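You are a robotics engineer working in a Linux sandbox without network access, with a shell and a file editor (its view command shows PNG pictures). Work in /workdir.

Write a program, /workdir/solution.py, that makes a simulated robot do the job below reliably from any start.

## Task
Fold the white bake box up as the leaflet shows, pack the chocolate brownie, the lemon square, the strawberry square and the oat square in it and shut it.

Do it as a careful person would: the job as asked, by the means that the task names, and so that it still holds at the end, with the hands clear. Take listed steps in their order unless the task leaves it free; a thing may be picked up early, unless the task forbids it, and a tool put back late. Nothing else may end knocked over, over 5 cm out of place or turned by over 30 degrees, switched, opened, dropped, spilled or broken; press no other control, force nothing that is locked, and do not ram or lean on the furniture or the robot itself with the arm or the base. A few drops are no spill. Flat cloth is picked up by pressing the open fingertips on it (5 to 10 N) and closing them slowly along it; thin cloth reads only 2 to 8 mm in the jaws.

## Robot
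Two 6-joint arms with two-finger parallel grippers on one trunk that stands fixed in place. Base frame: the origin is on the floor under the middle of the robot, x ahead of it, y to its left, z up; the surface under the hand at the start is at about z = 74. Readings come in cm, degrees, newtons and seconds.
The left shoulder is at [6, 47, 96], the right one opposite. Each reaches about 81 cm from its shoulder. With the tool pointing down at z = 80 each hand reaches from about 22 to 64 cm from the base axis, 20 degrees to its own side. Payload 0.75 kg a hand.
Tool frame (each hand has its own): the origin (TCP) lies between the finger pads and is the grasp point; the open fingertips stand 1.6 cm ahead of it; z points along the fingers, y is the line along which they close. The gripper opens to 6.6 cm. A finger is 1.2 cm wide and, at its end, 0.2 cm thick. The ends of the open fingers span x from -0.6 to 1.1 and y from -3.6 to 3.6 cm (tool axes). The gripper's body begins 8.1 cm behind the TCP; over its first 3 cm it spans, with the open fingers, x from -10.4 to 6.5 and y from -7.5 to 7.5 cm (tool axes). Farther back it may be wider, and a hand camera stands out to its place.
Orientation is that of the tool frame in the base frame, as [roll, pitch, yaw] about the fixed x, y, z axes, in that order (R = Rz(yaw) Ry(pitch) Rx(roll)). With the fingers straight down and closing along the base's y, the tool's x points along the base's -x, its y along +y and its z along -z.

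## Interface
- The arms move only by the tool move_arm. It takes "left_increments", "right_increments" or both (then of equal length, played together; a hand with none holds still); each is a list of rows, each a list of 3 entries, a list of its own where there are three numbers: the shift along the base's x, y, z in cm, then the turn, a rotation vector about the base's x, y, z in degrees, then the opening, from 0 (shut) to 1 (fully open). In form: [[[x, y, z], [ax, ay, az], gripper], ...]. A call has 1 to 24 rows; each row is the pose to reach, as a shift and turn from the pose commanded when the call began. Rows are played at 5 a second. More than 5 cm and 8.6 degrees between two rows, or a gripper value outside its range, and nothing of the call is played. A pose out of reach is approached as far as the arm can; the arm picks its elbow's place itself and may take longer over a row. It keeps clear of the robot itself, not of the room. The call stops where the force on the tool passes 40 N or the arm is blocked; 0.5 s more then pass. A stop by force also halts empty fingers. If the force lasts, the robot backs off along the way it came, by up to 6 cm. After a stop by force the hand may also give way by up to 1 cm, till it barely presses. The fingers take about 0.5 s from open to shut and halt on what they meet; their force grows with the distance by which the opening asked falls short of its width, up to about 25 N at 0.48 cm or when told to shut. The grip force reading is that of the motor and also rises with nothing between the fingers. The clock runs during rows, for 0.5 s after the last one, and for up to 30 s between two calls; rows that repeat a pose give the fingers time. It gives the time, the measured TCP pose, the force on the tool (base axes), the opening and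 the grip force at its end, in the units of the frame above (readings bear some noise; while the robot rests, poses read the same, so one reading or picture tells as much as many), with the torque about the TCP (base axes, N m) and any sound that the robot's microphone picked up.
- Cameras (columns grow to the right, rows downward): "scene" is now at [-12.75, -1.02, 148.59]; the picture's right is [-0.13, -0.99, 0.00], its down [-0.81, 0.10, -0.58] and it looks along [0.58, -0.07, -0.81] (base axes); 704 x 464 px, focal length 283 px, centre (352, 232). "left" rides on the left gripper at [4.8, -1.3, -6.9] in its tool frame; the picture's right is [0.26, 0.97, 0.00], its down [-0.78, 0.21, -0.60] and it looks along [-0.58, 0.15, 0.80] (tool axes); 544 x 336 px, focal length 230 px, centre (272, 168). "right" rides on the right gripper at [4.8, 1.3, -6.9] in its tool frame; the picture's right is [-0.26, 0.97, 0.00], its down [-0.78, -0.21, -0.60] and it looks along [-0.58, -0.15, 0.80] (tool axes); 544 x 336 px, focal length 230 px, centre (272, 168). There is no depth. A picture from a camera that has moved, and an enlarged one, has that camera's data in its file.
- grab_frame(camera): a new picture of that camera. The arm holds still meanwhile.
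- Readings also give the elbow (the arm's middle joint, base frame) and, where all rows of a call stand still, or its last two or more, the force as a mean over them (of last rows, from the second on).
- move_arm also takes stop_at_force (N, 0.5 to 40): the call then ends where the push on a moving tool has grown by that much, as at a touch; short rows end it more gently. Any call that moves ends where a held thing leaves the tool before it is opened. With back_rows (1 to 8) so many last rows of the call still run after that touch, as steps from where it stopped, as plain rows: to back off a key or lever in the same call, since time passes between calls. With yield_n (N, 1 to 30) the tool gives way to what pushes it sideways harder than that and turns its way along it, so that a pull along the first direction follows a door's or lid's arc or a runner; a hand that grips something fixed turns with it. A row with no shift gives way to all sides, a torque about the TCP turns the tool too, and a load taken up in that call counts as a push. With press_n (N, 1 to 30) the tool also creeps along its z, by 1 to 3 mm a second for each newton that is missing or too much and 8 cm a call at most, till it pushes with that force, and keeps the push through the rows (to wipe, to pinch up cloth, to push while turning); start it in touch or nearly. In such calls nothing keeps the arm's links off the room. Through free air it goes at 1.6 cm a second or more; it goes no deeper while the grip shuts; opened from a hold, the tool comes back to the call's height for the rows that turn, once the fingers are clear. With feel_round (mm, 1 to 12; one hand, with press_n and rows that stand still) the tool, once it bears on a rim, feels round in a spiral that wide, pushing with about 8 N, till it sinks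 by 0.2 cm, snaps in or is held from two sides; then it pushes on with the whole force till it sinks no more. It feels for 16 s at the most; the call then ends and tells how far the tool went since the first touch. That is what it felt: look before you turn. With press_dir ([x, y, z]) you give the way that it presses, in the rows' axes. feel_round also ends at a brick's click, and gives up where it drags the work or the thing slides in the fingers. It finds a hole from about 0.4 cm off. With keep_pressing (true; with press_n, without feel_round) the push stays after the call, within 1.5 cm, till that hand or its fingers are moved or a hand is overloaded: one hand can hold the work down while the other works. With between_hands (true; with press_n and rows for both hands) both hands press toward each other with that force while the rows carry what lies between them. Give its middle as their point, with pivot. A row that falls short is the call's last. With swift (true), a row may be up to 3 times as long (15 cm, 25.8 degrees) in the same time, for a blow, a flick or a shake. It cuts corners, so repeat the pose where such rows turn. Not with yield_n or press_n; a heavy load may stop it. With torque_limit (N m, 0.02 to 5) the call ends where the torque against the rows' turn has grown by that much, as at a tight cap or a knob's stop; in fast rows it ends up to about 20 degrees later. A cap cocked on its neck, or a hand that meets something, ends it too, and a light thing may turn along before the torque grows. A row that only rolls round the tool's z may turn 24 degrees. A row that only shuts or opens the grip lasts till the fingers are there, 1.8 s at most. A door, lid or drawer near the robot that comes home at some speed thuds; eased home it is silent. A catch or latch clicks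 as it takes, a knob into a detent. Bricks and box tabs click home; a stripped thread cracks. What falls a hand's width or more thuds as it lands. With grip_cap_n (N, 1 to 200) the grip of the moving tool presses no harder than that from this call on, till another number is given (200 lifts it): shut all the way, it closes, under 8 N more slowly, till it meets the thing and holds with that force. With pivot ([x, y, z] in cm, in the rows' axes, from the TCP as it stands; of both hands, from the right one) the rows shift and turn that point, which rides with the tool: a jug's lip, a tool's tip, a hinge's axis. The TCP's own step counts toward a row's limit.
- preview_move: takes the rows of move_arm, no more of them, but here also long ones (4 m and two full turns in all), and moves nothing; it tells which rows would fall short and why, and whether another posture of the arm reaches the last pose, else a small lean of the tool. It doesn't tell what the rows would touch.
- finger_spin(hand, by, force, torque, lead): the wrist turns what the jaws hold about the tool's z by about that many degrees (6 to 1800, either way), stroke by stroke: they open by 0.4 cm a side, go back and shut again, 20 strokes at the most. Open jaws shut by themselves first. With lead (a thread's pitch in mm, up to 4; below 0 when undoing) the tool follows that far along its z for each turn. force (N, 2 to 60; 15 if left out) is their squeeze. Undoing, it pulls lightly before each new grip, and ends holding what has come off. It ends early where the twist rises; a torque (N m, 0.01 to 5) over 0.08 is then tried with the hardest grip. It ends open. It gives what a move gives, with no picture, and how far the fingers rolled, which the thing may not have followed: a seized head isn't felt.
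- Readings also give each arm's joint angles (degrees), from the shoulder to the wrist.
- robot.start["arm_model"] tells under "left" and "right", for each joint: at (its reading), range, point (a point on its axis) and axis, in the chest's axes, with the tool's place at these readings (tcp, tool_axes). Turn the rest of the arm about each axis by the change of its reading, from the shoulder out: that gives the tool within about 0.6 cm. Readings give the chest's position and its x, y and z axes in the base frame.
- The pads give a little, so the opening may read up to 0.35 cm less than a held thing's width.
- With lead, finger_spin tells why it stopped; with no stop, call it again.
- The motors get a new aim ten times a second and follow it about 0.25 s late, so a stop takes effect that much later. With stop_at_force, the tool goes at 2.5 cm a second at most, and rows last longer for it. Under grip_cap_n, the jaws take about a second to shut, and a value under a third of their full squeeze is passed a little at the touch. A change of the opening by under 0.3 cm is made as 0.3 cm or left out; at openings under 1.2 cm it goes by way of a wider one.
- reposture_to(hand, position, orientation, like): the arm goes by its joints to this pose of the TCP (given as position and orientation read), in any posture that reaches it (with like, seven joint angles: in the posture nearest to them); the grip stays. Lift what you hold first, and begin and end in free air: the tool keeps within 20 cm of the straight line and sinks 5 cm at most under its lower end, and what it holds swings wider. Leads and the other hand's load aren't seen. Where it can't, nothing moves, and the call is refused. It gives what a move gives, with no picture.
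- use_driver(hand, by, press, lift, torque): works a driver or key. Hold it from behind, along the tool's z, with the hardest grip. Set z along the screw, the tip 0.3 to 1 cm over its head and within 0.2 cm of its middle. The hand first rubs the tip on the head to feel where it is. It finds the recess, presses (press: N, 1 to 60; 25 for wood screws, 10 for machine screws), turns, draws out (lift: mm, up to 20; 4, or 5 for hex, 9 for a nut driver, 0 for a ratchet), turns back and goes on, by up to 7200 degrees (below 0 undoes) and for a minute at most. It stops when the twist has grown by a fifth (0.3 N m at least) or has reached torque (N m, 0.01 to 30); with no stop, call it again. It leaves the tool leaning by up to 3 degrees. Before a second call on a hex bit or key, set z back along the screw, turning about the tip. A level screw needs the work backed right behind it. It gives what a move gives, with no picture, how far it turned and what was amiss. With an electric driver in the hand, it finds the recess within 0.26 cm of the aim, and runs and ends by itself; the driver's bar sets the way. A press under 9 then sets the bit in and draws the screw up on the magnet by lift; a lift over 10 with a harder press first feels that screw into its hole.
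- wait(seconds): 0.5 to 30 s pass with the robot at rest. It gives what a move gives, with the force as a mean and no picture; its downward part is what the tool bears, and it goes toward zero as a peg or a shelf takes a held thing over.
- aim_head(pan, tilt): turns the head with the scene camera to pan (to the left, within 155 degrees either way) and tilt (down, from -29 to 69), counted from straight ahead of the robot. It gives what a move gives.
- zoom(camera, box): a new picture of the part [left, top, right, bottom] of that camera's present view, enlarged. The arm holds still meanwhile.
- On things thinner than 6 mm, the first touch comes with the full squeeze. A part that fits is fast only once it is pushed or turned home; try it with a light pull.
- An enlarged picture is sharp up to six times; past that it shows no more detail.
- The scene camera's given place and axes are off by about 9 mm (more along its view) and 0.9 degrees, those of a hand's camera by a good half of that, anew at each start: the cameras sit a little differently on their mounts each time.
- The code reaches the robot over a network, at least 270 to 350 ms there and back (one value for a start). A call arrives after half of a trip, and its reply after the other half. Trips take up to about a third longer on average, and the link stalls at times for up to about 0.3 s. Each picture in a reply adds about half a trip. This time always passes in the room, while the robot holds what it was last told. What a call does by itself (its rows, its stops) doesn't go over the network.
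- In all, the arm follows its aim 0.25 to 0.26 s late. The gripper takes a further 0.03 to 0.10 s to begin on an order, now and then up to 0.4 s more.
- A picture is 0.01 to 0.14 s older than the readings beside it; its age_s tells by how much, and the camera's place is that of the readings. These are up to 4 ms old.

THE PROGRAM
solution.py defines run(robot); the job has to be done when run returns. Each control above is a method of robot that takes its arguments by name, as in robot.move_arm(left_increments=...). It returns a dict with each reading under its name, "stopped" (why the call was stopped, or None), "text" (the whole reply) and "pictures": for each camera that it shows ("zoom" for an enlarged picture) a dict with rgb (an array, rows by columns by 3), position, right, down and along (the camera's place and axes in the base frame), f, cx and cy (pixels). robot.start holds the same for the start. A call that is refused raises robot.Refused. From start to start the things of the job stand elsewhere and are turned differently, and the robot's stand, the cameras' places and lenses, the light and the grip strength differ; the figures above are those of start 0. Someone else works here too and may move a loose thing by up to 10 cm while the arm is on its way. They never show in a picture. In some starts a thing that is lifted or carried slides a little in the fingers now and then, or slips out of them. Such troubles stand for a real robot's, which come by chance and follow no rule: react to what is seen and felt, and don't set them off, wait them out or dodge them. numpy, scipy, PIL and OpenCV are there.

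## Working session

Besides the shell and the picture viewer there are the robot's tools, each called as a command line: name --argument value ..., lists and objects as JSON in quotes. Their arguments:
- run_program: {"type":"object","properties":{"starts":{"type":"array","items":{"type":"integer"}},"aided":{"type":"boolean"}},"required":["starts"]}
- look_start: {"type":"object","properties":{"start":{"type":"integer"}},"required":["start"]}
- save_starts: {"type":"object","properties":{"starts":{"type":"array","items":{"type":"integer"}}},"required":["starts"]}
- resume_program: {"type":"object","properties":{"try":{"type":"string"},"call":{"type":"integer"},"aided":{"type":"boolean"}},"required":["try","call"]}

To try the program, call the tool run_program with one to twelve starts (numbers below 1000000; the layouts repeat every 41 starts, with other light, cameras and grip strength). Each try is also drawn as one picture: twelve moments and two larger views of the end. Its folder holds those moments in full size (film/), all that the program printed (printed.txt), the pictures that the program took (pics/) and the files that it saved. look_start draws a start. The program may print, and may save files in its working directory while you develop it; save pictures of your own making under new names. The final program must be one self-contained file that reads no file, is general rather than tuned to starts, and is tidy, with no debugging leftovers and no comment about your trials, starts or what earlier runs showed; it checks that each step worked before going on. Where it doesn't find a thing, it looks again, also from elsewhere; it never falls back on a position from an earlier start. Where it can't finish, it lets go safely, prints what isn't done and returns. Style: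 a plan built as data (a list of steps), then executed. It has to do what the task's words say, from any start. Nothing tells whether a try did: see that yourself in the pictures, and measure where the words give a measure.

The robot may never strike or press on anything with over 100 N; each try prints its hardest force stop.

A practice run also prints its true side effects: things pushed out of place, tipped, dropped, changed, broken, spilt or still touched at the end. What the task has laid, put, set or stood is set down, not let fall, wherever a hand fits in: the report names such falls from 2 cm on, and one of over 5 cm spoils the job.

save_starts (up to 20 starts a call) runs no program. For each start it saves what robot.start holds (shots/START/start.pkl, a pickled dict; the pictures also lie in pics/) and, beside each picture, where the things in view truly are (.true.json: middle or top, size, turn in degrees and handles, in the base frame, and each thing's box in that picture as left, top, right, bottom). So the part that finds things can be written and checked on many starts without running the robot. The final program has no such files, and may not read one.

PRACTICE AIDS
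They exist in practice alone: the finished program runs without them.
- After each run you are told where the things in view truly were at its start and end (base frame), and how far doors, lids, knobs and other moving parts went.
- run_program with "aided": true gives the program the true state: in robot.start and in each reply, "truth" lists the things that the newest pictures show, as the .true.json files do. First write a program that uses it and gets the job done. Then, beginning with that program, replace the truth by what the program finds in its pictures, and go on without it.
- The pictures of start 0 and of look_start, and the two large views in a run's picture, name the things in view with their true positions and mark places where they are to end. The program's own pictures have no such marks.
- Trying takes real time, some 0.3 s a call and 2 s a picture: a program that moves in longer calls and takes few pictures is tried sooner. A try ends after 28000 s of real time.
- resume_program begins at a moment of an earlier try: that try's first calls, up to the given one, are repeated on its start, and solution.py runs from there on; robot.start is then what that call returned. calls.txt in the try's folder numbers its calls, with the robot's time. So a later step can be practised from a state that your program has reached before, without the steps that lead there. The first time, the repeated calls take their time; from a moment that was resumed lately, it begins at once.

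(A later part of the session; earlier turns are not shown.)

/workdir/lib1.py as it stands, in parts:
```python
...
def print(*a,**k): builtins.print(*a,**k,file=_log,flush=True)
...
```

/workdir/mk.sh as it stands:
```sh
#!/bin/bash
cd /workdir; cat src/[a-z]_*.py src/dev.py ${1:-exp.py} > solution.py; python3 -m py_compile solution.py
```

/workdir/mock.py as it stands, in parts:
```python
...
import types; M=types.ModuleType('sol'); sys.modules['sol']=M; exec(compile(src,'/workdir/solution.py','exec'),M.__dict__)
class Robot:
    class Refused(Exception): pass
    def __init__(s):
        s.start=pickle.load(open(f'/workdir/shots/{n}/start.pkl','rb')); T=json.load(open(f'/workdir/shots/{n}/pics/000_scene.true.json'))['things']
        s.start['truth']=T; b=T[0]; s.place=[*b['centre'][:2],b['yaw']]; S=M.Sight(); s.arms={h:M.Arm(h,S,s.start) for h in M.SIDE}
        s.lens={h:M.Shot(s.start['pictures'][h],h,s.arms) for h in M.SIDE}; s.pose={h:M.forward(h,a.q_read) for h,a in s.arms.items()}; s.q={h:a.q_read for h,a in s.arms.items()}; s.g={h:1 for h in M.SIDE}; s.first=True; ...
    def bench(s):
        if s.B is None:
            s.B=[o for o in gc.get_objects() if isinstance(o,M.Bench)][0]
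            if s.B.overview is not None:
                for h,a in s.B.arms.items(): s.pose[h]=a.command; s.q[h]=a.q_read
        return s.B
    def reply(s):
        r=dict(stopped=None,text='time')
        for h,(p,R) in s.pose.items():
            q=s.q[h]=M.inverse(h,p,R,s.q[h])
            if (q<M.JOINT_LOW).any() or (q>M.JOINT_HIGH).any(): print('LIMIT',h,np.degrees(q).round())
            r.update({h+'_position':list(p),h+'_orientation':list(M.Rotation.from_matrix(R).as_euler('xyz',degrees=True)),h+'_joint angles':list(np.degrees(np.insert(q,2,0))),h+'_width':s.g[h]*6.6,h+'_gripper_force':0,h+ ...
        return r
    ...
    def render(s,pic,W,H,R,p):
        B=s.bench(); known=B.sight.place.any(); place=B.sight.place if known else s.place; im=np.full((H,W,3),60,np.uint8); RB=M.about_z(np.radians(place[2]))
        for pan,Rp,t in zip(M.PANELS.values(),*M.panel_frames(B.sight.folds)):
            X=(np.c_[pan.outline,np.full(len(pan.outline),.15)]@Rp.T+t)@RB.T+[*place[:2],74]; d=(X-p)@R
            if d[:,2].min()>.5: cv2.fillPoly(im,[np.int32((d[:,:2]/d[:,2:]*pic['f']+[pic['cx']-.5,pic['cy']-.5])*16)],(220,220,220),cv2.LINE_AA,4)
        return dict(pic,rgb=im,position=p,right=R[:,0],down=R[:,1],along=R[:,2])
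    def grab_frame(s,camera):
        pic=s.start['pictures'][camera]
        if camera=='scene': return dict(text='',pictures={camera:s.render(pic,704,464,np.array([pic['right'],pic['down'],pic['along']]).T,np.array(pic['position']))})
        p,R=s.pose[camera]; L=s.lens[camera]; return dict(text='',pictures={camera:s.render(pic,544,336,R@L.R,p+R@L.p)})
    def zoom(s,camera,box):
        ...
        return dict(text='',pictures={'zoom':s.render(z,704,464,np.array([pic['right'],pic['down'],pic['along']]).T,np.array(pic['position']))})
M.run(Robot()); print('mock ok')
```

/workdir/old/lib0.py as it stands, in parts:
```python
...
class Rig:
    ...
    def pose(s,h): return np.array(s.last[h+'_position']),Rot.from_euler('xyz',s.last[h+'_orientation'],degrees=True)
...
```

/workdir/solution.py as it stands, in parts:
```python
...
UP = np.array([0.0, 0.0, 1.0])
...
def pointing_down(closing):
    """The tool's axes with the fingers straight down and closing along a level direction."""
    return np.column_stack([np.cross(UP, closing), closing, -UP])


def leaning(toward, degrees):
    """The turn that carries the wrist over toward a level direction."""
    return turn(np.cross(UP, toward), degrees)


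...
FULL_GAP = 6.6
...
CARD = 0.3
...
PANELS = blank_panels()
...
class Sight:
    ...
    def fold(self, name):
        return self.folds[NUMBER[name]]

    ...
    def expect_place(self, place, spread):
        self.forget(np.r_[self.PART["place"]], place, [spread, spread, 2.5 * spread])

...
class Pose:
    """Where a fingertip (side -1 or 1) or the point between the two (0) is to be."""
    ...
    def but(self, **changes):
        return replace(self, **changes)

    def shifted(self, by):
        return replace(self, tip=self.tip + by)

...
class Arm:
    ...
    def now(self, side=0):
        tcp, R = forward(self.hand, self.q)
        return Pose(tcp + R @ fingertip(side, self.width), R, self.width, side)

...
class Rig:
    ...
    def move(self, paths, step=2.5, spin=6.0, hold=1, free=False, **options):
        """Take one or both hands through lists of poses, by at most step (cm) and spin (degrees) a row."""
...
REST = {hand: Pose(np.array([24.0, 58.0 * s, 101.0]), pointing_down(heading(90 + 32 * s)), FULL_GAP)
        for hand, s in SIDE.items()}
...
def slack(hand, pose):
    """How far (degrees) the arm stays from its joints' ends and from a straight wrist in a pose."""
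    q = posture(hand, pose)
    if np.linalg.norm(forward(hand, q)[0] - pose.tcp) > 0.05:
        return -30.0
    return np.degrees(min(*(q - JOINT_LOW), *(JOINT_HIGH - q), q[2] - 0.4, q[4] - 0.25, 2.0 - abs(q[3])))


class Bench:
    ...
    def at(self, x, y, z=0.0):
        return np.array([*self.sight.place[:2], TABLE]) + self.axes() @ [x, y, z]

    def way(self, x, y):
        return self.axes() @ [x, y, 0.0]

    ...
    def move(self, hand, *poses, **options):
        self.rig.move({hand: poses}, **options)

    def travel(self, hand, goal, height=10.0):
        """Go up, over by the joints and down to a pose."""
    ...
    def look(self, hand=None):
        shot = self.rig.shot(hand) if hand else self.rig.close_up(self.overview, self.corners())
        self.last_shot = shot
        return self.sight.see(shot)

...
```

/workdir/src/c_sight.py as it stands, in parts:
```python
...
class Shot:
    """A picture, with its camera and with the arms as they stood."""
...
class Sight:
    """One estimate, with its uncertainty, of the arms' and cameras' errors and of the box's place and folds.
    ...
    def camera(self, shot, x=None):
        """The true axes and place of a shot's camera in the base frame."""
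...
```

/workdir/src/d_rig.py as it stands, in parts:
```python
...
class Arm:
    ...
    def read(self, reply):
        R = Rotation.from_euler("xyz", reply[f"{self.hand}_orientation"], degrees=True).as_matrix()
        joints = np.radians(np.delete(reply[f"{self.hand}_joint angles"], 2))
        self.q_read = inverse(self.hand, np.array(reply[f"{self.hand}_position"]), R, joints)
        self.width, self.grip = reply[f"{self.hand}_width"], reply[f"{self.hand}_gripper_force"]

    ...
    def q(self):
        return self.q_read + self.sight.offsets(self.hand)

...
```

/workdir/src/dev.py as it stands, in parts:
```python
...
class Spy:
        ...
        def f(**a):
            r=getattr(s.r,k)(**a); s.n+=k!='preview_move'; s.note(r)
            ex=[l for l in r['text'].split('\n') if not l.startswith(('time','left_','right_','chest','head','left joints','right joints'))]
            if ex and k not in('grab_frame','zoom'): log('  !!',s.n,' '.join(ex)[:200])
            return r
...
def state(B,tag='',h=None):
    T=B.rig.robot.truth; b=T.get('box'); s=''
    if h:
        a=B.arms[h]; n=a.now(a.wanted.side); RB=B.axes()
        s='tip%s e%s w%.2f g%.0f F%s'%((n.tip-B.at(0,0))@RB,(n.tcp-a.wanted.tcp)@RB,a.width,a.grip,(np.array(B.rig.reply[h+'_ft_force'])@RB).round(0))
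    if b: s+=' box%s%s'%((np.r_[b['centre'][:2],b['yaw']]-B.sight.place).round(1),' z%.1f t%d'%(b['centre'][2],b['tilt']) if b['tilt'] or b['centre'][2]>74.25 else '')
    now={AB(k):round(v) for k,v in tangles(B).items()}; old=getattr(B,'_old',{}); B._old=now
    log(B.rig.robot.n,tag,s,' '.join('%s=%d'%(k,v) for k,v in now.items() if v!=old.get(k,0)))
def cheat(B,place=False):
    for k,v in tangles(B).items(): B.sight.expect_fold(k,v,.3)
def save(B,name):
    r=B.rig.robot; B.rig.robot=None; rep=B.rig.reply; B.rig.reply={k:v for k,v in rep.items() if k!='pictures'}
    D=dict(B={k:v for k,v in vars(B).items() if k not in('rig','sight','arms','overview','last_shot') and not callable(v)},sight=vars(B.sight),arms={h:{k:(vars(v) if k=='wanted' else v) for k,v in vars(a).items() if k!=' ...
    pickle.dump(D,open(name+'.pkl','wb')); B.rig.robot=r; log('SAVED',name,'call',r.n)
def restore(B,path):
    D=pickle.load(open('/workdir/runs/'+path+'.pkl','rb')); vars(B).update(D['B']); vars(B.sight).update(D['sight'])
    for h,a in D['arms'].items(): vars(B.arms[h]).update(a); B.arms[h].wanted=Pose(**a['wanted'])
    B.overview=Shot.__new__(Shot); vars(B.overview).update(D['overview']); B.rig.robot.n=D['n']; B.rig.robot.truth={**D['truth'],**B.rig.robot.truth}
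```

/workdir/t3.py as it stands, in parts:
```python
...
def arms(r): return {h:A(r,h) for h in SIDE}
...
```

```bash
cd /workdir
cat > src/f_fold.py <<'E'

# --------------------------------------------------------------------------
# Folding
# --------------------------------------------------------------------------

SPRING_BACK = 19.0


def best_closing(hand, along, poses_for):
    """Of the two ways round that the fingers can close along a line, the one that suits the arm."""
    return max((along, -along), key=lambda c: min(slack(hand, pose) for pose in poses_for(c)))


def crease(bench, name):
    """A flat-lying crease: its middle on the card's face, and the way out to the panel's edge."""
    panel = PANELS[name]
    return bench.at(*panel.crease[:2], CARD), bench.way(*panel.out[:2])


def lever(bench, hand, name, roll=42.0, press=14.0, squeeze=7.0):
    """Stand one finger beside a crease, pinch the panel's edge with the other and roll the hand over."""
    arm, angle, length = bench.arms[hand], bench.sight.fold(name), PANELS[name].length
    reach = length * np.cos(np.radians(angle))
    inset = min(1.4, FULL_GAP - reach - 0.6)

    def poses(closing):
        middle, out = crease(bench, name)
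        stand = Pose(middle - out * inset, leaning(-out, -2.6 if angle < 5 else 0) @ pointing_down(closing),
                     min(FULL_GAP, reach + inset + 0.9), -int(np.sign(closing @ out)))
        return stand, stand.but(R=leaning(-out, roll) @ pointing_down(closing))

    sign = np.sign(best_closing(hand, crease(bench, name)[1], poses) @ crease(bench, name)[1])
    bench.travel(hand, poses(sign * crease(bench, name)[1])[0].shifted(UP * 6), 7)
    ok = bench.look(hand)
    state(bench, f'hover {ok} {bench.last_shot.found}', hand)
    stand, rolled = poses(sign * crease(bench, name)[1])
    bench.move(hand, stand.shifted(UP * 1.5), stand.shifted(UP * 0.1), step=0.8, free=False)
    bench.move(hand, stand.but(push=-press * UP), step=0.5, hold=2)
    state(bench, 'press', hand)
    stand = stand.but(tip=np.r_[arm.now(stand.side).tip[:2], stand.tip[2]], push=-press * UP, gap=0, width=reach + inset)
    bench.move(hand, stand, step=0.1, hold=5, grip_cap_n=squeeze)
    state(bench, 'pinch', hand)
    stand = stand.but(width=arm.width)
    for a in (6, 20, roll):
        bench.move(hand, stand.but(R=leaning(-crease(bench, name)[1], a) @ pointing_down(sign * crease(bench, name)[1])), spin=1.5)
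        state(bench, f'roll {a}', hand)
    gap = min(FULL_GAP, arm.width + 1.0)
    bench.move(hand, arm.wanted.but(gap=gap, width=gap, push=-4 * UP), step=0.2, hold=2)
    state(bench, 'open', hand)
    bench.move(hand, arm.wanted.but(push=0 * UP, tip=arm.wanted.tip + UP * 2), step=1)
    state(bench, 'up', hand)


def bend(bench, hand, name, target):
    """Take a raised panel by its faces and bend it past the target, so that it springs back to it."""
    arm, angle, length = bench.arms[hand], bench.sight.fold(name), PANELS[name].length
    middle, out = crease(bench, name)
    middle = middle - UP * CARD / 2

    def held(closing, a):
        R = leaning(-out, a - 90) @ pointing_down(closing)
        return Pose(middle - R[:, 2] * 1.0, R, 0, width=CARD)

    closing = best_closing(hand, out, lambda c: [held(c, 85), held(c, target + SPRING_BACK)])
    start = held(closing, max(angle, 75))
    gap = 2 * length * abs(np.sin(np.radians(max(angle, 75) - angle))) + 2.0
    start = start.but(gap=gap, width=None)
    bench.travel(hand, start.shifted(-start.R[:, 2] * 6), 7)
    bench.move(hand, start, step=1.5)
    state(bench, 'astride', hand)
    bench.move(hand, start.but(gap=0, width=CARD), step=0.3, hold=4, grip_cap_n=8)
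    state(bench, 'clamp', hand)
    bench.move(hand, held(closing, target + SPRING_BACK), spin=3, hold=2)
    state(bench, 'bent', hand)
    bench.move(hand, held(closing, target), spin=3, hold=1)
    state(bench, 'back', hand)
    bench.move(hand, arm.wanted.but(gap=2.0, width=2.0), step=0.3)
    bench.move(hand, arm.wanted.shifted(UP * 6))
    state(bench, 'free', hand)
E
cat > exp.py <<'E'
def run(robot):
    B=Bench(Spy(robot)); restore(B,'017_start8/cal'); h='left'
    def rest():
        B.travel(h,REST[h],24); cheat(B); B.sight.expect_place(B.sight.place,1); ok=B.look(); state(B,f'look {ok} {B.last_shot.found}')
    for name in('left side','right side'):
        for k in range(3):
            if B.sight.fold(name)<52: lever(B,h,name); cheat(B); B.sight.expect_place(B.sight.place,.5)
        rest()
        if B.sight.fold(name)>45: bend(B,h,name,90); rest()
    save(B,'sides')
E
./mk.sh; python3 mock.py 8
```

```text
LIMIT left [  51.   73.   36.   -1.   70. -133.]
LIMIT left [  53.   78.   27.   -1.   74. -137.]
LIMIT left [  54.   86.   12.   -1.   80. -141.]
LIMIT left [  56.   87.   12.   -1.   80. -144.]
LIMIT left [  57.   87.   12.   -1.   79. -148.]
LIMIT left [  59.   88.   12.   -1.   79. -152.]
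LIMIT left [  60.   89.   12.   -2.   77. -155.]
LIMIT left [  60.   90.   12.   -2.   77. -155.]
LIMIT left [  60.   90.   12.   -2.   77. -155.]
LIMIT left [  60.   90.   12.   -2.   77. -155.]
LIMIT left [  60.   90.   12.   -1.   76. -155.]
LIMIT left [  60.   91.   12.   -2.   76. -155.]
LIMIT left [  60.   91.   12.   -2.   75. -154.]
LIMIT left [  60.   92.   12.   -2.   74. -154.]
LIMIT left [  60.   93.   12.   -2.   74. -154.]
LIMIT left [  60.   93.   12.   -2.   73. -154.]
LIMIT left [  60.   94.   12.   -2.   73. -154.]
LIMIT left [  60.   95.   12.   -2.   72. -154.]
LIMIT left [  60.   95.   12.   -2.   72. -154.]
LIMIT left [  60.   95.   12.   -1.   73. -154.]
LIMIT left [  60.   95.   12.   -1.   73. -154.]
LIMIT left [  60.   95.   12.   -1.   73. -154.]
LIMIT left [  60.   95.   12.   -1.   73. -154.]
LIMIT left [  60.   95.   12.   -1.   73. -154.]
LIMIT left [  60.   95.   12.   -1.   73. -153.]
LIMIT left [  60.   95.   12.   -1.   73. -153.]
LIMIT left [  61.   95.   12.   -1.   73. -153.]
LIMIT left [  61.   95.   12.   -1.   73. -153.]
LIMIT left [  61.   95.   12.   -1.   73. -153.]
LIMIT left [  61.   95.   12.   -1.   73. -153.]
LIMIT left [  61.   95.   12.   -1.   73. -153.]
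LIMIT left [  61.   95.   12.   -1.   74. -153.]
LIMIT left [  61.   95.   12.   -1.   74. -153.]
LIMIT left [  61.   95.   12.   -1.   74. -153.]
LIMIT left [  61.   95.   12.   -1.   74. -153.]
LIMIT left [  61.   95.   12.   -1.   74. -153.]
LIMIT left [  61.   95.   12.   -1.   74. -153.]
LIMIT left [  61.   95.   12.   -1.   74. -153.]
LIMIT left [  61.   95.   12.   -1.   74. -153.]
LIMIT left [  61.   95.   12.   -1.   74. -153.]
LIMIT left [  61.   95.   12.   -1.   74. -153.]
LIMIT left [  61.   95.   12.   -1.   74. -153.]
LIMIT left [  61.   95.   12.   -1.   74. -153.]
LIMIT left [  61.   95.   12.   -1.   74. -153.]
LIMIT left [  61.   95.   12.   -1.   74. -153.]
LIMIT left [  61.   95.   12.   -1.   74. -153.]
LIMIT left [  61.   95.   12.   -1.   74. -153.]
LIMIT left [  61.   95.   12.   -1.   74. -153.]
LIMIT left [  61.   95.   12.   -1.   74. -153.]
LIMIT left [  62.   95.   12.   -0.   74. -152.]
LIMIT left [  62.   95.   12.   -0.   74. -152.]
LIMIT left [  62.   95.   12.   -0.   74. -152.]
LIMIT left [  62.   95.   12.   -0.   74. -152.]
LIMIT left [  62.   95.   12.   -0.   74. -152.]
LIMIT left [  62.   94.   12.   -0.   74. -152.]
LIMIT left [  62.   94.   12.   -0.   74. -152.]
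LIMIT left [  62.   94.   12.   -0.   74. -152.]
LIMIT left [  62.   94.   12.   -0.   74. -152.]
LIMIT left [  62.   94.   12.   -0.   74. -152.]
LIMIT left [  62.   94.   12.   -0.   74. -152.]
LIMIT left [  62.   94.   12.   -0.   74. -152.]
LIMIT left [  62.   94.   12.   -0.   74. -152.]
LIMIT left [  62.   94.   12.   -0.   74. -152.]
LIMIT left [  62.   94.   12.   -0.   74. -152.]
LIMIT left [  62.   94.   12.   -0.   74. -152.]
LIMIT left [  62.   94.   12.   -0.   74. -152.]
LIMIT left [  62.   94.   12.   -0.   74. -152.]
LIMIT left [  62.   94.   12.   -0.   74. -152.]
LIMIT left [  62.   94.   12.   -0.   74. -152.]
LIMIT left [  62.   94.   12.   -0.   74. -152.]
LIMIT left [  62.   94.   12.   -0.   74. -152.]
LIMIT left [  62.   94.   12.   -0.   74. -152.]
LIMIT left [  62.   94.   12.   -0.   74. -152.]
LIMIT left [  62.   94.   12.   -0.   74. -152.]
LIMIT left [  62.   94.   12.   -0.   74. -152.]
LIMIT left [  63.   94.   12.   -0.   74. -152.]
LIMIT left [  63.   94.   12.   -0.   74. -151.]
LIMIT left [  63.   94.   12.   -0.   75. -151.]
LIMIT left [  63.   94.   12.   -0.   75. -151.]
LIMIT left [  63.   94.   12.   -0.   75. -151.]
LIMIT left [  63.   94.   12.   -0.   75. -151.]
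LIMIT left [  63.   94.   12.   -0.   75. -151.]
LIMIT left [  63.   94.   12.   -0.   75. -151.]
LIMIT left [  63.   94.   12.   -0.   75. -151.]
LIMIT left [  63.   94.   12.   -0.   75. -151.]
LIMIT left [  63.   94.   12.   -0.   75. -151.]
LIMIT left [  63.   94.   12.   -0.   75. -151.]
LIMIT left [  63.   94.   12.   -0.   75. -151.]
LIMIT left [  63.   94.   12.   -0.   75. -151.]
LIMIT left [  63.   94.   12.   -0.   75. -151.]
LIMIT left [  63.   94.   12.   -0.   75. -151.]
LIMIT left [  63.   94.   12.   -0.   75. -151.]
LIMIT left [  63.   94.   12.   -0.   75. -151.]
LIMIT left [  63.   94.   12.   -0.   75. -151.]
LIMIT left [  63.   94.   12.   -0.   75. -151.]
LIMIT left [  63.   94.   12.   -0.   75. -151.]
LIMIT left [  63.   94.   12.   -0.   75. -151.]
LIMIT left [  63.   94.   12.   -0.   75. -151.]
LIMIT left [  63.   94.   12.    0.   75. -151.]
LIMIT left [  63.   94.   12.    0.   75. -151.]
LIMIT left [  63.   94.   12.    0.   75. -151.]
LIMIT left [  63.   94.   12.    0.   75. -151.]
LIMIT left [  64.   94.   12.    0.   75. -151.]
LIMIT left [  64.   94.   12.    0.   75. -151.]
LIMIT left [  64.   94.   12.    0.   75. -151.]
LIMIT left [  64.   94.   12.    0.   75. -151.]
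LIMIT left [  64.   94.   12.    0.   75. -151.]
LIMIT left [  64.   94.   12.    0.   75. -150.]
LIMIT left [  64.   94.   12.    0.   75. -150.]
LIMIT left [  64.   94.   12.    0.   75. -150.]
LIMIT left [  64.   94.   12.    0.   75. -150.]
LIMIT left [  64.   94.   12.    0.   75. -150.]
LIMIT left [  64.   93.   12.    0.   75. -150.]
LIMIT left [  64.   93.   12.    0.   75. -150.]
LIMIT left [  64.   93.   12.    0.   75. -150.]
LIMIT left [  64.   93.   12.    0.   75. -150.]
LIMIT left [  64.   93.   12.    0.   75. -150.]
LIMIT left [  64.   93.   12.    0.   75. -150.]
LIMIT left [  64.   93.   12.    0.   75. -150.]
LIMIT left [  64.   93.   12.    0.   75. -150.]
LIMIT left [  64.   93.   12.    0.   75. -150.]
LIMIT left [  64.   93.   12.    0.   75. -150.]
LIMIT left [  64.   93.   12.    0.   75. -150.]
LIMIT left [  64.   93.   12.    0.   75. -150.]
LIMIT left [  64.   93.   12.    0.   75. -150.]
LIMIT left [  64.   93.   12.    0.   75. -150.]
LIMIT left [  64.   93.   12.    0.   75. -150.]
LIMIT left [  64.   93.   12.    0.   75. -150.]
LIMIT left [  64.   93.   12.    0.   76. -150.]
LIMIT left [  64.   93.   12.    0.   76. -150.]
LIMIT left [  64.   93.   12.    0.   76. -150.]
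LIMIT left [  65.   93.   12.    0.   76. -150.]
LIMIT left [  65.   93.   12.    0.   76. -150.]
LIMIT left [  65.   93.   12.    0.   76. -150.]
LIMIT left [  65.   93.   12.    0.   76. -150.]
LIMIT left [  65.   93.   12.    0.   76. -150.]
LIMIT left [  65.   93.   12.    0.   76. -150.]
LIMIT left [  65.   93.   12.    0.   76. -150.]
LIMIT left [  65.   93.   12.    0.   76. -150.]
LIMIT left [  65.   93.   12.    0.   76. -150.]
LIMIT left [  65.   93.   12.    0.   76. -150.]
LIMIT left [  65.   93.   12.    0.   76. -149.]
LIMIT left [  65.   93.   12.    0.   76. -149.]
LIMIT left [  65.   93.   12.    0.   76. -149.]
LIMIT left [  65.   93.   12.    1.   76. -149.]
LIMIT left [  65.   93.   12.    1.   76. -149.]
LIMIT left [  65.   93.   12.    1.   76. -149.]
LIMIT left [  65.   93.   12.    1.   76. -149.]
LIMIT left [  65.   93.   12.    1.   76. -149.]
LIMIT left [  65.   93.   12.    1.   76. -149.]
LIMIT left [  65.   93.   12.    1.   76. -149.]
LIMIT left [  65.   93.   12.    1.   76. -149.]
LIMIT left [  65.   93.   12.    1.   76. -149.]
LIMIT left [  65.   93.   12.    1.   76. -149.]
LIMIT left [  65.   93.   12.    1.   76. -149.]
LIMIT left [  65.   93.   12.    1.   76. -149.]
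LIMIT left [  65.   93.   12.    1.   76. -149.]
LIMIT left [  65.   93.   12.    1.   76. -149.]
LIMIT left [  65.   93.   12.    1.   76. -149.]
LIMIT left [  65.   93.   12.    1.   76. -149.]
LIMIT left [  65.   93.   12.    1.   76. -149.]
LIMIT left [  65.   93.   12.    1.   76. -149.]
LIMIT left [  66.   93.   12.    1.   76. -149.]
LIMIT left [  66.   93.   12.    1.   76. -149.]
LIMIT left [  66.   93.   12.    1.   76. -149.]
LIMIT left [  66.   93.   12.    1.   76. -149.]
LIMIT left [  66.   93.   12.    1.   76. -149.]
LIMIT left [  66.   93.   12.    1.   76. -149.]
LIMIT left [  66.   93.   12.    1.   76. -149.]
LIMIT left [  66.   93.   12.    1.   76. -149.]
LIMIT left [  66.   93.   12.    1.   76. -149.]
LIMIT left [  66.   93.   12.    1.   76. -149.]
LIMIT left [  66.   93.   12.    1.   76. -149.]
LIMIT left [  66.   93.   12.    1.   76. -149.]
LIMIT left [  66.   93.   12.    1.   76. -149.]
LIMIT left [  66.   93.   12.    1.   76. -149.]
LIMIT left [  66.   93.   12.    1.   76. -149.]
LIMIT left [  66.   93.   12.    1.   76. -149.]
LIMIT left [  66.   93.   12.    1.   76. -149.]
LIMIT left [  66.   93.   12.    1.   76. -149.]
LIMIT left [  66.   92.   12.    1.   76. -149.]
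LIMIT left [  66.   92.   12.    1.   76. -148.]
LIMIT left [  66.   92.   12.    1.   76. -148.]
LIMIT left [  66.   92.   12.    1.   76. -148.]
LIMIT left [  66.   92.   12.    1.   76. -148.]
LIMIT left [  66.   92.   12.    1.   77. -148.]
LIMIT left [  66.   92.   12.    1.   77. -148.]
LIMIT left [  66.   92.   12.    1.   77. -148.]
LIMIT left [  66.   92.   12.    1.   77. -148.]
LIMIT left [  66.   92.   12.    1.   77. -148.]
LIMIT left [  66.   92.   12.    1.   77. -148.]
LIMIT left [  66.   92.   12.    1.   77. -148.]
LIMIT left [  66.   92.   12.    1.   77. -148.]
LIMIT left [  66.   92.   12.    1.   77. -148.]
LIMIT left [  66.   92.   12.    1.   77. -148.]
LIMIT left [  66.   92.   12.    1.   77. -148.]
LIMIT left [  67.   92.   12.    1.   77. -148.]
LIMIT left [  67.   92.   12.    1.   77. -148.]
LIMIT left [  67.   92.   12.    1.   77. -148.]
LIMIT left [  67.   92.   12.    1.   77. -148.]
LIMIT left [  67.   92.   12.    1.   77. -148.]
LIMIT left [  67.   92.   12.    1.   77. -148.]
LIMIT left [  67.   92.   12.    1.   77. -148.]
LIMIT left [  67.   92.   12.    1.   77. -148.]
LIMIT left [  67.   92.   12.    1.   77. -148.]
LIMIT left [  67.   92.   12.    1.   77. -148.]
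LIMIT left [  67.   92.   12.    1.   77. -148.]
LIMIT left [  67.   92.   12.    1.   77. -148.]
LIMIT left [  67.   92.   12.    1.   77. -148.]
LIMIT left [  67.   92.   12.    1.   77. -148.]
LIMIT left [  67.   92.   12.    1.   77. -148.]
LIMIT left [  67.   92.   12.    1.   77. -148.]
LIMIT left [  67.   92.   12.    1.   77. -148.]
LIMIT left [  67.   92.   12.    1.   77. -148.]
LIMIT left [  67.   92.   12.    1.   77. -148.]
LIMIT left [  67.   92.   12.    1.   77. -148.]
LIMIT left [  67.   92.   12.    1.   77. -148.]
LIMIT left [  67.   92.   12.    1.   77. -148.]
LIMIT left [  67.   92.   12.    1.   77. -148.]
LIMIT left [  67.   92.   12.    1.   77. -148.]
LIMIT left [  67.   92.   12.    1.   77. -148.]
LIMIT left [  67.   92.   12.    1.   77. -148.]
LIMIT left [  67.   92.   12.    1.   77. -148.]
LIMIT left [  67.   92.   12.    1.   77. -148.]
LIMIT left [  67.   92.   12.    1.   77. -148.]
LIMIT left [  67.   92.   12.    1.   77. -148.]
LIMIT left [  67.   92.   12.    1.   77. -148.]
LIMIT left [  67.   92.   12.    1.   77. -148.]
LIMIT left [  67.   92.   12.    1.   77. -148.]
LIMIT left [  67.   92.   12.    2.   77. -148.]
LIMIT left [  67.   92.   12.    2.   77. -148.]
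LIMIT left [  67.   92.   12.    2.   77. -148.]
LIMIT left [  68.   92.   12.    2.   77. -148.]
LIMIT left [  68.   92.   12.    2.   77. -148.]
LIMIT left [  68.   92.   12.    2.   77. -147.]
LIMIT left [  68.   92.   12.    2.   77. -147.]
LIMIT left [  68.   92.   12.    2.   77. -147.]
LIMIT left [  68.   92.   12.    2.   77. -147.]
LIMIT left [  68.   92.   12.    2.   77. -147.]
LIMIT left [  68.   92.   12.    2.   77. -147.]
LIMIT left [  68.   92.   12.    2.   77. -147.]
LIMIT left [  68.   92.   12.    2.   77. -147.]
LIMIT left [  68.   92.   12.    2.   77. -147.]
LIMIT left [  68.   92.   12.    2.   77. -147.]
LIMIT left [  68.   92.   12.    2.   77. -147.]
LIMIT left [  68.   92.   12.    2.   77. -147.]
LIMIT left [  68.   92.   12.    2.   77. -147.]
LIMIT left [  68.   92.   12.    2.   77. -147.]
LIMIT left [  68.   92.   12.    2.   78. -147.]
LIMIT left [  68.   92.   12.    2.   78. -147.]
LIMIT left [  68.   92.   12.    2.   78. -147.]
LIMIT left [  68.   92.   12.    2.   78. -147.]
LIMIT left [  68.   92.   12.    2.   78. -147.]
LIMIT left [  68.   92.   12.    2.   78. -147.]
LIMIT left [  68.   92.   12.    2.   78. -147.]
LIMIT left [  68.   92.   12.    2.   78. -147.]
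LIMIT left [  68.   92.   12.    2.   78. -147.]
LIMIT left [  68.   92.   12.    2.   78. -147.]
LIMIT left [  68.   92.   12.    2.   78. -147.]
LIMIT left [  68.   92.   12.    2.   78. -147.]
LIMIT left [  68.   92.   12.    2.   78. -147.]
LIMIT left [  68.   91.   12.    2.   78. -147.]
LIMIT left [  68.   91.   12.    2.   78. -147.]
LIMIT left [  68.   91.   12.    2.   78. -147.]
LIMIT left [  68.   91.   12.    2.   78. -147.]
LIMIT left [  68.   91.   12.    2.   78. -147.]
LIMIT left [  68.   91.   12.    2.   78. -147.]
LIMIT left [  68.   91.   12.    2.   78. -147.]
LIMIT left [  68.   91.   12.    2.   78. -147.]
LIMIT left [  68.   91.   12.    2.   78. -147.]
LIMIT left [  68.   91.   12.    2.   78. -147.]
LIMIT left [  68.   91.   12.    2.   78. -147.]
LIMIT left [  69.   91.   12.    2.   78. -147.]
LIMIT left [  69.   91.   12.    2.   78. -147.]
LIMIT left [  69.   91.   12.    2.   78. -147.]
LIMIT left [  69.   91.   12.    2.   78. -147.]
LIMIT left [  69.   91.   12.    2.   78. -147.]
LIMIT left [  69.   91.   12.    2.   78. -147.]
LIMIT left [  69.   91.   12.    2.   78. -147.]
LIMIT left [  69.   91.   12.    2.   78. -147.]
LIMIT left [  69.   91.   12.    2.   78. -147.]
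LIMIT left [  69.   91.   12.    2.   78. -147.]
LIMIT left [  69.   91.   12.    2.   78. -147.]
LIMIT left [  69.   91.   12.    2.   78. -147.]
LIMIT left [  69.   91.   12.    2.   78. -147.]
LIMIT left [  69.   91.   12.    2.   78. -147.]
LIMIT left [  69.   91.   12.    2.   78. -147.]
LIMIT left [  69.   91.   12.    2.   78. -147.]
LIMIT left [  69.   91.   12.    2.   78. -147.]
LIMIT left [  69.   91.   12.    2.   78. -147.]
LIMIT left [  69.   91.   12.    2.   78. -147.]
LIMIT left [  69.   91.   12.    2.   78. -147.]
LIMIT left [  69.   91.   12.    2.   78. -147.]
LIMIT left [  69.   91.   12.    2.   78. -147.]
LIMIT left [  69.   91.   12.    2.   78. -147.]
LIMIT left [  69.   91.   12.    2.   78. -147.]
LIMIT left [  69.   91.   12.    2.   78. -147.]
LIMIT left [  69.   91.   12.    2.   78. -147.]
LIMIT left [  69.   91.   12.    2.   78. -147.]
LIMIT left [  69.   91.   12.    2.   78. -147.]
LIMIT left [  69.   91.   12.    2.   78. -147.]
LIMIT left [  69.   91.   12.    2.   78. -147.]
LIMIT left [  69.   91.   12.    2.   78. -147.]
LIMIT left [  69.   91.   12.    2.   78. -147.]
LIMIT left [  69.   91.   12.    2.   78. -147.]
LIMIT left [  69.   91.   12.    2.   78. -147.]
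LIMIT left [  69.   91.   12.    2.   78. -147.]
< truncated lines 308-1433 >
...4.]
LIMIT left [  53.   91.   12.    2.   80. -164.]
LIMIT left [  53.   91.   12.    2.   80. -164.]
LIMIT left [  53.   91.   12.    2.   80. -164.]
LIMIT left [  53.   91.   12.    2.   80. -164.]
LIMIT left [  53.   91.   12.    2.   80. -164.]
LIMIT left [  53.   91.   12.    2.   80. -164.]
LIMIT left [  53.   91.   12.    2.   80. -164.]
LIMIT left [  53.   91.   12.    2.   80. -164.]
LIMIT left [  53.   91.   12.    2.   80. -164.]
LIMIT left [  53.   91.   12.    2.   80. -164.]
LIMIT left [  53.   91.   12.    2.   80. -164.]
LIMIT left [  53.   91.   12.    2.   80. -164.]
LIMIT left [  53.   91.   12.    2.   80. -164.]
LIMIT left [  53.   91.   12.    2.   80. -164.]
LIMIT left [  53.   91.   12.    2.   80. -164.]
LIMIT left [  54.   91.   12.    2.   80. -164.]
LIMIT left [  54.   91.   12.    2.   80. -164.]
LIMIT left [  54.   91.   12.    2.   80. -164.]
LIMIT left [  54.   91.   12.    2.   80. -164.]
LIMIT left [  54.   91.   12.    2.   80. -164.]
LIMIT left [  54.   91.   12.    2.   80. -164.]
LIMIT left [  54.   91.   12.    2.   80. -164.]
LIMIT left [  54.   91.   12.    2.   80. -163.]
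LIMIT left [  54.   91.   12.    2.   80. -164.]
LIMIT left [  54.   91.   12.    2.   80. -164.]
LIMIT left [  54.   91.   12.    2.   80. -163.]
LIMIT left [  54.   91.   12.    2.   80. -163.]
LIMIT left [  54.   91.   12.    2.   80. -163.]
LIMIT left [  54.   91.   12.    2.   80. -163.]
LIMIT left [  54.   91.   12.    2.   80. -163.]
LIMIT left [  54.   91.   12.    2.   80. -163.]
LIMIT left [  54.   91.   12.    2.   80. -163.]
LIMIT left [  54.   91.   12.    2.   80. -163.]
LIMIT left [  54.   91.   12.    2.   80. -163.]
LIMIT left [  54.   91.   12.    2.   80. -163.]
LIMIT left [  55.   89.   12.    1.   78. -162.]
LIMIT left [  55.   89.   12.    1.   77. -161.]
LIMIT left [  55.   89.   12.    0.   76. -161.]
LIMIT left [  56.   89.   12.   -0.   75. -160.]
LIMIT left [  56.   90.   12.   -1.   74. -159.]
LIMIT left [  57.   90.   12.   -2.   73. -158.]
LIMIT left [  57.   90.   12.   -2.   73. -158.]
LIMIT left [  57.   90.   12.   -3.   72. -157.]
LIMIT left [  57.   90.   12.   -4.   71. -156.]
LIMIT left [  58.   90.   12.   -5.   70. -155.]
LIMIT left [  58.   90.   12.   -6.   69. -154.]
LIMIT left [  58.   90.   12.   -7.   68. -154.]
LIMIT left [  58.   90.   12.   -8.   67. -153.]
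LIMIT left [  59.   91.   12.   -9.   66. -152.]
LIMIT left [  59.   91.   12.  -10.   65. -151.]
LIMIT left [  59.   91.   12.  -11.   65. -150.]
LIMIT left [  59.   91.   12.  -12.   64. -149.]
LIMIT left [  59.   91.   12.  -12.   64. -149.]
LIMIT left [  60.   91.   12.  -14.   63. -148.]
LIMIT left [  60.   92.   12.  -15.   62. -147.]
LIMIT left [  60.   92.   12.  -16.   61. -146.]
LIMIT left [  60.   92.   12.  -18.   60. -144.]
LIMIT left [  61.   92.   12.  -19.   60. -143.]
LIMIT left [  61.   92.   12.  -21.   59. -142.]
LIMIT left [  61.   93.   12.  -22.   58. -141.]
LIMIT left [  61.   93.   12.  -24.   57. -139.]
LIMIT left [  62.   93.   12.  -25.   56. -138.]
LIMIT left [  62.   93.   12.  -27.   56. -137.]
LIMIT left [  62.   94.   12.  -28.   55. -135.]
LIMIT left [  62.   94.   12.  -30.   54. -134.]
LIMIT left [  63.   96.   12.  -30.   55. -134.]
LIMIT left [  63.   96.   12.  -33.   55. -132.]
LIMIT left [  63.   96.   12.  -34.   55. -131.]
LIMIT left [  63.   96.   12.  -34.   55. -131.]
LIMIT left [  63.   94.   12.  -37.   53. -130.]
LIMIT left [  63.   94.   12.  -38.   53. -131.]
LIMIT left [  63.   93.   12.  -39.   52. -131.]
LIMIT left [  63.   93.   12.  -39.   52. -131.]
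LIMIT left [  63.   93.   12.  -39.   52. -131.]
LIMIT left [  63.   93.   12.  -38.   53. -132.]
LIMIT left [  63.   92.   12.  -39.   53. -133.]
LIMIT left [  63.   92.   12.  -39.   53. -133.]
LIMIT left [  63.   90.   12.  -38.   54. -134.]
LIMIT left [  63.   88.   12.  -38.   55. -135.]
LIMIT left [  61.   89.   12.  -36.   59. -137.]
LIMIT left [  60.   89.   12.  -35.   63. -138.]
LIMIT left [  59.   89.   12.  -33.   66. -140.]
LIMIT left [  58.   88.   12.  -30.   69. -142.]
LIMIT left [  57.   88.   12.  -27.   72. -145.]
LIMIT left [  55.   87.   12.  -24.   74. -148.]
LIMIT left [  54.   87.   12.  -20.   77. -150.]
LIMIT left [  53.   87.   12.  -16.   79. -153.]
LIMIT left [  52.   86.   12.  -12.   80. -157.]
LIMIT left [  51.   86.   12.   -7.   81. -160.]
LIMIT left [  49.   86.   12.   -3.   82. -164.]
LIMIT left [  48.   86.   12.    2.   83. -168.]
LIMIT left [  48.   87.   12.    2.   81. -168.]
LIMIT left [  48.   87.   12.    2.   81. -168.]
LIMIT left [  48.   87.   12.    2.   81. -168.]
LIMIT left [  48.   87.   12.    2.   81. -167.]
LIMIT left [  48.   88.   12.    2.   80. -167.]
LIMIT left [  48.   88.   12.    2.   80. -167.]
LIMIT left [  48.   89.   12.    2.   79. -167.]
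LIMIT left [  48.   89.   12.    2.   79. -167.]
LIMIT left [  48.   90.   12.    2.   78. -167.]
LIMIT left [  48.   90.   12.    2.   78. -167.]
LIMIT left [  48.   91.   12.    2.   77. -167.]
LIMIT left [  48.   91.   12.    2.   77. -167.]
LIMIT left [  48.   92.   12.    2.   77. -167.]
LIMIT left [  48.   92.   12.    2.   77. -167.]
LIMIT left [  48.   92.   12.    2.   77. -167.]
LIMIT left [  49.   92.   12.    2.   78. -168.]
LIMIT left [  49.   92.   12.    2.   78. -168.]
LIMIT left [  49.   92.   12.    2.   78. -167.]
LIMIT left [  49.   92.   12.    2.   78. -167.]
LIMIT left [  49.   92.   12.    2.   78. -167.]
LIMIT left [  49.   92.   12.    2.   78. -167.]
LIMIT left [  49.   92.   12.    2.   78. -167.]
LIMIT left [  49.   92.   12.    2.   78. -167.]
LIMIT left [  49.   92.   12.    2.   78. -167.]
LIMIT left [  49.   92.   12.    2.   78. -167.]
LIMIT left [  49.   92.   12.    2.   78. -167.]
LIMIT left [  49.   92.   12.    2.   78. -167.]
LIMIT left [  49.   92.   12.    2.   78. -167.]
LIMIT left [  49.   92.   12.    2.   78. -167.]
LIMIT left [  49.   92.   12.    2.   78. -167.]
LIMIT left [  49.   92.   12.    2.   78. -167.]
LIMIT left [  49.   92.   12.    2.   78. -167.]
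LIMIT left [  49.   91.   12.    2.   78. -167.]
LIMIT left [  49.   91.   12.    2.   78. -167.]
LIMIT left [  49.   91.   12.    2.   78. -167.]
LIMIT left [  49.   91.   12.    2.   78. -167.]
LIMIT left [  49.   91.   12.    2.   78. -167.]
LIMIT left [  50.   91.   12.    2.   78. -167.]
LIMIT left [  50.   91.   12.    2.   78. -167.]
LIMIT left [  50.   91.   12.    2.   78. -167.]
LIMIT left [  50.   91.   12.    2.   78. -167.]
LIMIT left [  50.   91.   12.    2.   79. -167.]
LIMIT left [  50.   91.   12.    2.   79. -167.]
LIMIT left [  50.   91.   12.    2.   79. -167.]
LIMIT left [  50.   91.   12.    2.   79. -166.]
LIMIT left [  50.   91.   12.    2.   79. -166.]
LIMIT left [  50.   91.   12.    2.   79. -166.]
LIMIT left [  50.   91.   12.    2.   79. -166.]
LIMIT left [  50.   91.   12.    2.   79. -166.]
LIMIT left [  50.   91.   12.    2.   79. -166.]
LIMIT left [  50.   91.   12.    2.   79. -166.]
LIMIT left [  50.   91.   12.    2.   79. -166.]
LIMIT left [  50.   91.   12.    2.   79. -166.]
LIMIT left [  50.   91.   12.    2.   79. -166.]
LIMIT left [  50.   91.   12.    2.   79. -166.]
LIMIT left [  50.   91.   12.    2.   79. -166.]
LIMIT left [  50.   91.   12.    2.   79. -166.]
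LIMIT left [  50.   91.   12.    2.   79. -166.]
LIMIT left [  50.   91.   12.    2.   79. -166.]
LIMIT left [  50.   91.   12.    2.   79. -166.]
LIMIT left [  51.   91.   12.    2.   79. -166.]
LIMIT left [  51.   91.   12.    2.   79. -166.]
LIMIT left [  51.   91.   12.    2.   79. -166.]
LIMIT left [  51.   91.   12.    2.   79. -166.]
LIMIT left [  51.   91.   12.    2.   79. -166.]
LIMIT left [  51.   91.   12.    2.   79. -166.]
LIMIT left [  51.   91.   12.    2.   79. -166.]
LIMIT left [  51.   91.   12.    2.   79. -166.]
LIMIT left [  51.   91.   12.    2.   79. -166.]
LIMIT left [  51.   91.   12.    2.   79. -166.]
LIMIT left [  51.   91.   12.    2.   79. -166.]
LIMIT left [  51.   91.   12.    2.   79. -166.]
LIMIT left [  51.   91.   12.    2.   79. -166.]
LIMIT left [  51.   91.   12.    2.   79. -165.]
LIMIT left [  51.   91.   12.    2.   79. -165.]
LIMIT left [  51.   91.   12.    2.   79. -165.]
LIMIT left [  51.   91.   12.    2.   79. -165.]
LIMIT left [  51.   91.   12.    2.   79. -165.]
LIMIT left [  51.   91.   12.    2.   79. -165.]
LIMIT left [  51.   91.   12.    2.   79. -165.]
LIMIT left [  51.   91.   12.    2.   79. -165.]
LIMIT left [  51.   91.   12.    2.   79. -165.]
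LIMIT left [  51.   91.   12.    2.   79. -165.]
LIMIT left [  51.   91.   12.    2.   79. -165.]
LIMIT left [  52.   91.   12.    2.   79. -165.]
LIMIT left [  52.   91.   12.    2.   79. -165.]
LIMIT left [  52.   91.   12.    2.   79. -165.]
LIMIT left [  52.   91.   12.    2.   79. -165.]
LIMIT left [  52.   91.   12.    2.   79. -165.]
LIMIT left [  52.   91.   12.    2.   79. -165.]
LIMIT left [  52.   91.   12.    2.   79. -165.]
LIMIT left [  52.   91.   12.    2.   79. -165.]
LIMIT left [  52.   91.   12.    2.   79. -165.]
LIMIT left [  52.   91.   12.    2.   79. -165.]
LIMIT left [  52.   91.   12.    2.   79. -165.]
LIMIT left [  52.   91.   12.    2.   79. -165.]
LIMIT left [  52.   91.   12.    2.   79. -165.]
LIMIT left [  52.   91.   12.    2.   79. -165.]
LIMIT left [  52.   91.   12.    2.   79. -165.]
LIMIT left [  52.   91.   12.    2.   79. -165.]
LIMIT left [  52.   91.   12.    2.   79. -165.]
LIMIT left [  52.   91.   12.    2.   79. -165.]
LIMIT left [  52.   91.   12.    2.   79. -165.]
LIMIT left [  52.   91.   12.    2.   79. -165.]
LIMIT left [  52.   91.   12.    2.   79. -164.]
LIMIT left [  52.   91.   12.    2.   79. -164.]
LIMIT left [  52.   91.   12.    2.   79. -164.]
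LIMIT left [  52.   91.   12.    2.   79. -164.]
LIMIT left [  52.   91.   12.    2.   79. -164.]
LIMIT left [  53.   91.   12.    2.   79. -164.]
LIMIT left [  53.   91.   12.    2.   79. -164.]
LIMIT left [  53.   91.   12.    2.   79. -164.]
LIMIT left [  53.   91.   12.    2.   80. -164.]
LIMIT left [  53.   91.   12.    2.   80. -164.]
LIMIT left [  53.   91.   12.    2.   80. -164.]
LIMIT left [  53.   91.   12.    2.   80. -164.]
LIMIT left [  53.   91.   12.    2.   80. -164.]
LIMIT left [  53.   91.   12.    2.   80. -164.]
LIMIT left [  53.   91.   12.    2.   80. -164.]
LIMIT left [  53.   91.   12.    2.   80. -164.]
LIMIT left [  53.   91.   12.    2.   80. -164.]
LIMIT left [  53.   91.   12.    2.   80. -164.]
LIMIT left [  53.   91.   12.    2.   80. -164.]
LIMIT left [  53.   91.   12.    2.   80. -164.]
LIMIT left [  53.   91.   12.    2.   80. -164.]
LIMIT left [  53.   91.   12.    2.   80. -164.]
LIMIT left [  53.   91.   12.    2.   80. -164.]
LIMIT left [  53.   91.   12.    2.   80. -164.]
LIMIT left [  53.   91.   12.    2.   80. -164.]
LIMIT left [  53.   91.   12.    2.   80. -164.]
LIMIT left [  53.   91.   12.    2.   80. -164.]
LIMIT left [  53.   91.   12.    2.   80. -164.]
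LIMIT left [  53.   91.   12.    2.   80. -164.]
LIMIT left [  53.   91.   12.    2.   80. -164.]
LIMIT left [  53.   90.   12.    2.   80. -164.]
LIMIT left [  53.   90.   12.    2.   80. -164.]
LIMIT left [  54.   90.   12.    2.   80. -164.]
LIMIT left [  54.   90.   12.    2.   80. -164.]
LIMIT left [  54.   90.   12.    2.   80. -164.]
LIMIT left [  54.   90.   12.    2.   80. -164.]
LIMIT left [  54.   90.   12.    2.   80. -164.]
LIMIT left [  54.   90.   12.    2.   80. -164.]
LIMIT left [  54.   90.   12.    2.   80. -164.]
LIMIT left [  54.   90.   12.    2.   80. -164.]
LIMIT left [  54.   90.   12.    2.   80. -164.]
LIMIT left [  54.   90.   12.    2.   80. -164.]
LIMIT left [  54.   90.   12.    2.   80. -163.]
LIMIT left [  54.   90.   12.    2.   80. -163.]
LIMIT left [  54.   90.   12.    2.   80. -163.]
LIMIT left [  54.   90.   12.    2.   80. -163.]
LIMIT left [  54.   90.   12.    2.   80. -163.]
LIMIT left [  54.   90.   12.    2.   80. -163.]
LIMIT left [  54.   90.   12.    2.   80. -163.]
LIMIT left [  54.   90.   12.    2.   80. -163.]
LIMIT left [  54.   89.   12.    1.   77. -163.]
LIMIT left [  55.   89.   12.    1.   76. -162.]
LIMIT left [  55.   89.   12.    0.   75. -161.]
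LIMIT left [  56.   89.   12.   -0.   74. -160.]
LIMIT left [  56.   90.   12.   -1.   73. -159.]
LIMIT left [  57.   90.   12.   -2.   72. -158.]
LIMIT left [  57.   90.   12.   -2.   72. -158.]
LIMIT left [  57.   90.   12.   -3.   72. -157.]
LIMIT left [  57.   90.   12.   -4.   71. -156.]
LIMIT left [  57.   90.   12.   -5.   70. -155.]
LIMIT left [  58.   90.   12.   -6.   69. -155.]
LIMIT left [  58.   90.   12.   -7.   68. -154.]
LIMIT left [  58.   90.   12.   -8.   67. -153.]
LIMIT left [  58.   91.   12.   -9.   66. -152.]
LIMIT left [  59.   91.   12.  -10.   65. -151.]
LIMIT left [  59.   91.   12.  -11.   64. -150.]
LIMIT left [  59.   91.   12.  -12.   63. -149.]
LIMIT left [  59.   91.   12.  -12.   63. -149.]
LIMIT left [  59.   91.   12.  -14.   63. -148.]
LIMIT left [  60.   91.   12.  -15.   62. -147.]
LIMIT left [  60.   92.   12.  -16.   61. -146.]
LIMIT left [  60.   92.   12.  -18.   60. -144.]
LIMIT left [  61.   92.   12.  -19.   59. -143.]
LIMIT left [  61.   92.   12.  -20.   58. -142.]
LIMIT left [  61.   93.   12.  -22.   58. -141.]
LIMIT left [  61.   93.   12.  -23.   57. -140.]
LIMIT left [  62.   93.   12.  -25.   56. -138.]
LIMIT left [  62.   93.   12.  -26.   56. -137.]
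LIMIT left [  62.   94.   12.  -28.   55. -136.]
LIMIT left [  62.   94.   12.  -29.   54. -134.]
LIMIT left [  63.   96.   12.  -30.   54. -134.]
LIMIT left [  63.   96.   12.  -33.   55. -132.]
LIMIT left [  63.   96.   12.  -34.   55. -131.]
LIMIT left [  63.   96.   12.  -34.   55. -131.]
LIMIT left [  63.   94.   12.  -37.   53. -130.]
LIMIT left [  62.   94.   12.  -37.   53. -130.]
LIMIT left [  62.   93.   12.  -38.   52. -131.]
LIMIT left [  62.   93.   12.  -38.   52. -131.]
LIMIT left [  62.   93.   12.  -38.   52. -131.]
LIMIT left [  62.   93.   12.  -38.   53. -132.]
LIMIT left [  62.   92.   12.  -39.   53. -133.]
LIMIT left [  62.   92.   12.  -39.   53. -133.]
LIMIT left [  62.   89.   12.  -37.   55. -135.]
LIMIT left [  62.   87.   12.  -37.   56. -136.]
LIMIT left [  62.   85.   12.  -37.   57. -137.]
LIMIT left [  62.   82.   12.  -35.   59. -139.]
LIMIT left [  63.   79.   12.  -34.   62. -142.]
LIMIT left [  63.   76.   12.  -34.   64. -144.]
LIMIT left [  61.   76.   12.  -33.   67. -142.]
LIMIT left [  59.   75.   12.  -32.   69. -139.]
LIMIT left [  58.   75.   12.  -31.   71. -137.]
LIMIT left [  56.   74.   12.  -31.   73. -134.]
LIMIT left [  55.   74.   12.  -30.   75. -132.]
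LIMIT left [  53.   74.   12.  -29.   77. -129.]
LIMIT left [  52.   73.   12.  -28.   78. -127.]
LIMIT left [  50.   73.   12.  -27.   80. -124.]
LIMIT left [  49.   72.   12.  -26.   82. -121.]
LIMIT left [  47.   72.   12.  -25.   84. -119.]
LIMIT left [  46.   71.   12.  -24.   86. -116.]
LIMIT left [  45.   71.   12.  -23.   87. -113.]
mock ok
```

```bash
cd /workdir; python3 - <<'E'
s=open('mock.py').read()
s=s.replace("print('LIMIT',h,np.degrees(q).round())","LIM.append((s.B.rig.robot.n,h,np.degrees(q).round()))").replace("class Robot:","LIM=[]\nclass Robot:")
s=s.replace("        for pan,Rp,t in zip(M.PANELS","        R0,p0=R,p; hand=pic.get('hand'); R,p=B.sight.camera(M.Shot(dict(pic,rgb=im,position=p,right=R[:,0],down=R[:,1],along=R[:,2]),hand,B.arms))\n        for pan,Rp,t in zip(M.PANELS")
s=s.replace("return dict(pic,rgb=im,position=p,right=R[:,0],down=R[:,1],along=R[:,2])\n    def grab","return dict(pic,rgb=im,position=p0,right=R0[:,0],down=R0[:,1],along=R0[:,2])\n    def grab")
s=s.replace("s.render(pic,544,336","s.render(dict(pic,hand=camera),544,336")
s=s.replace("M.run(Robot()); print('mock ok')","M.Sight.see=(lambda f:lambda S,sh:(setattr(sh,'found',(0,0)),True)[1] if len(sys.argv)<3 else f(S,sh))(M.Sight.see)\nM.run(Robot()); print('mock ok; limit rows',len(LIM),LIM[:1],sorted({l[0] for l in LIM})[:12])")
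open('mock.py','w').write(s)
E
python3 mock.py 8 2>&1 | tail -5
```

```text
mock ok; limit rows 1732 [(60, 'left', array([  51.,   73.,   36.,   -1.,   70., -133.]))] [60, 61, 63, 64, 65, 66, 67, 68, 69, 70, 71, 72]
```

```bash
cd /workdir; python3 - <<'E'
s=open('mock.py').read()
s=s.replace("""            if s.B.overview is not None:
                for h,a in s.B.arms.items(): s.pose[h]=a.command; s.q[h]=a.q_read
""","")
s=s.replace("M.run(Robot());","""R=Robot()
def rs(B,p,f=M.restore):
    f(B,p)
    for h,a in B.arms.items(): R.pose[h]=a.command; R.q[h]=a.q_read
M.restore=rs
M.run(R);""")
open('mock.py','w').write(s)
E
python3 mock.py 8 2>&1 | tail -5
```

```text
mock ok; limit rows 0 [] []
```

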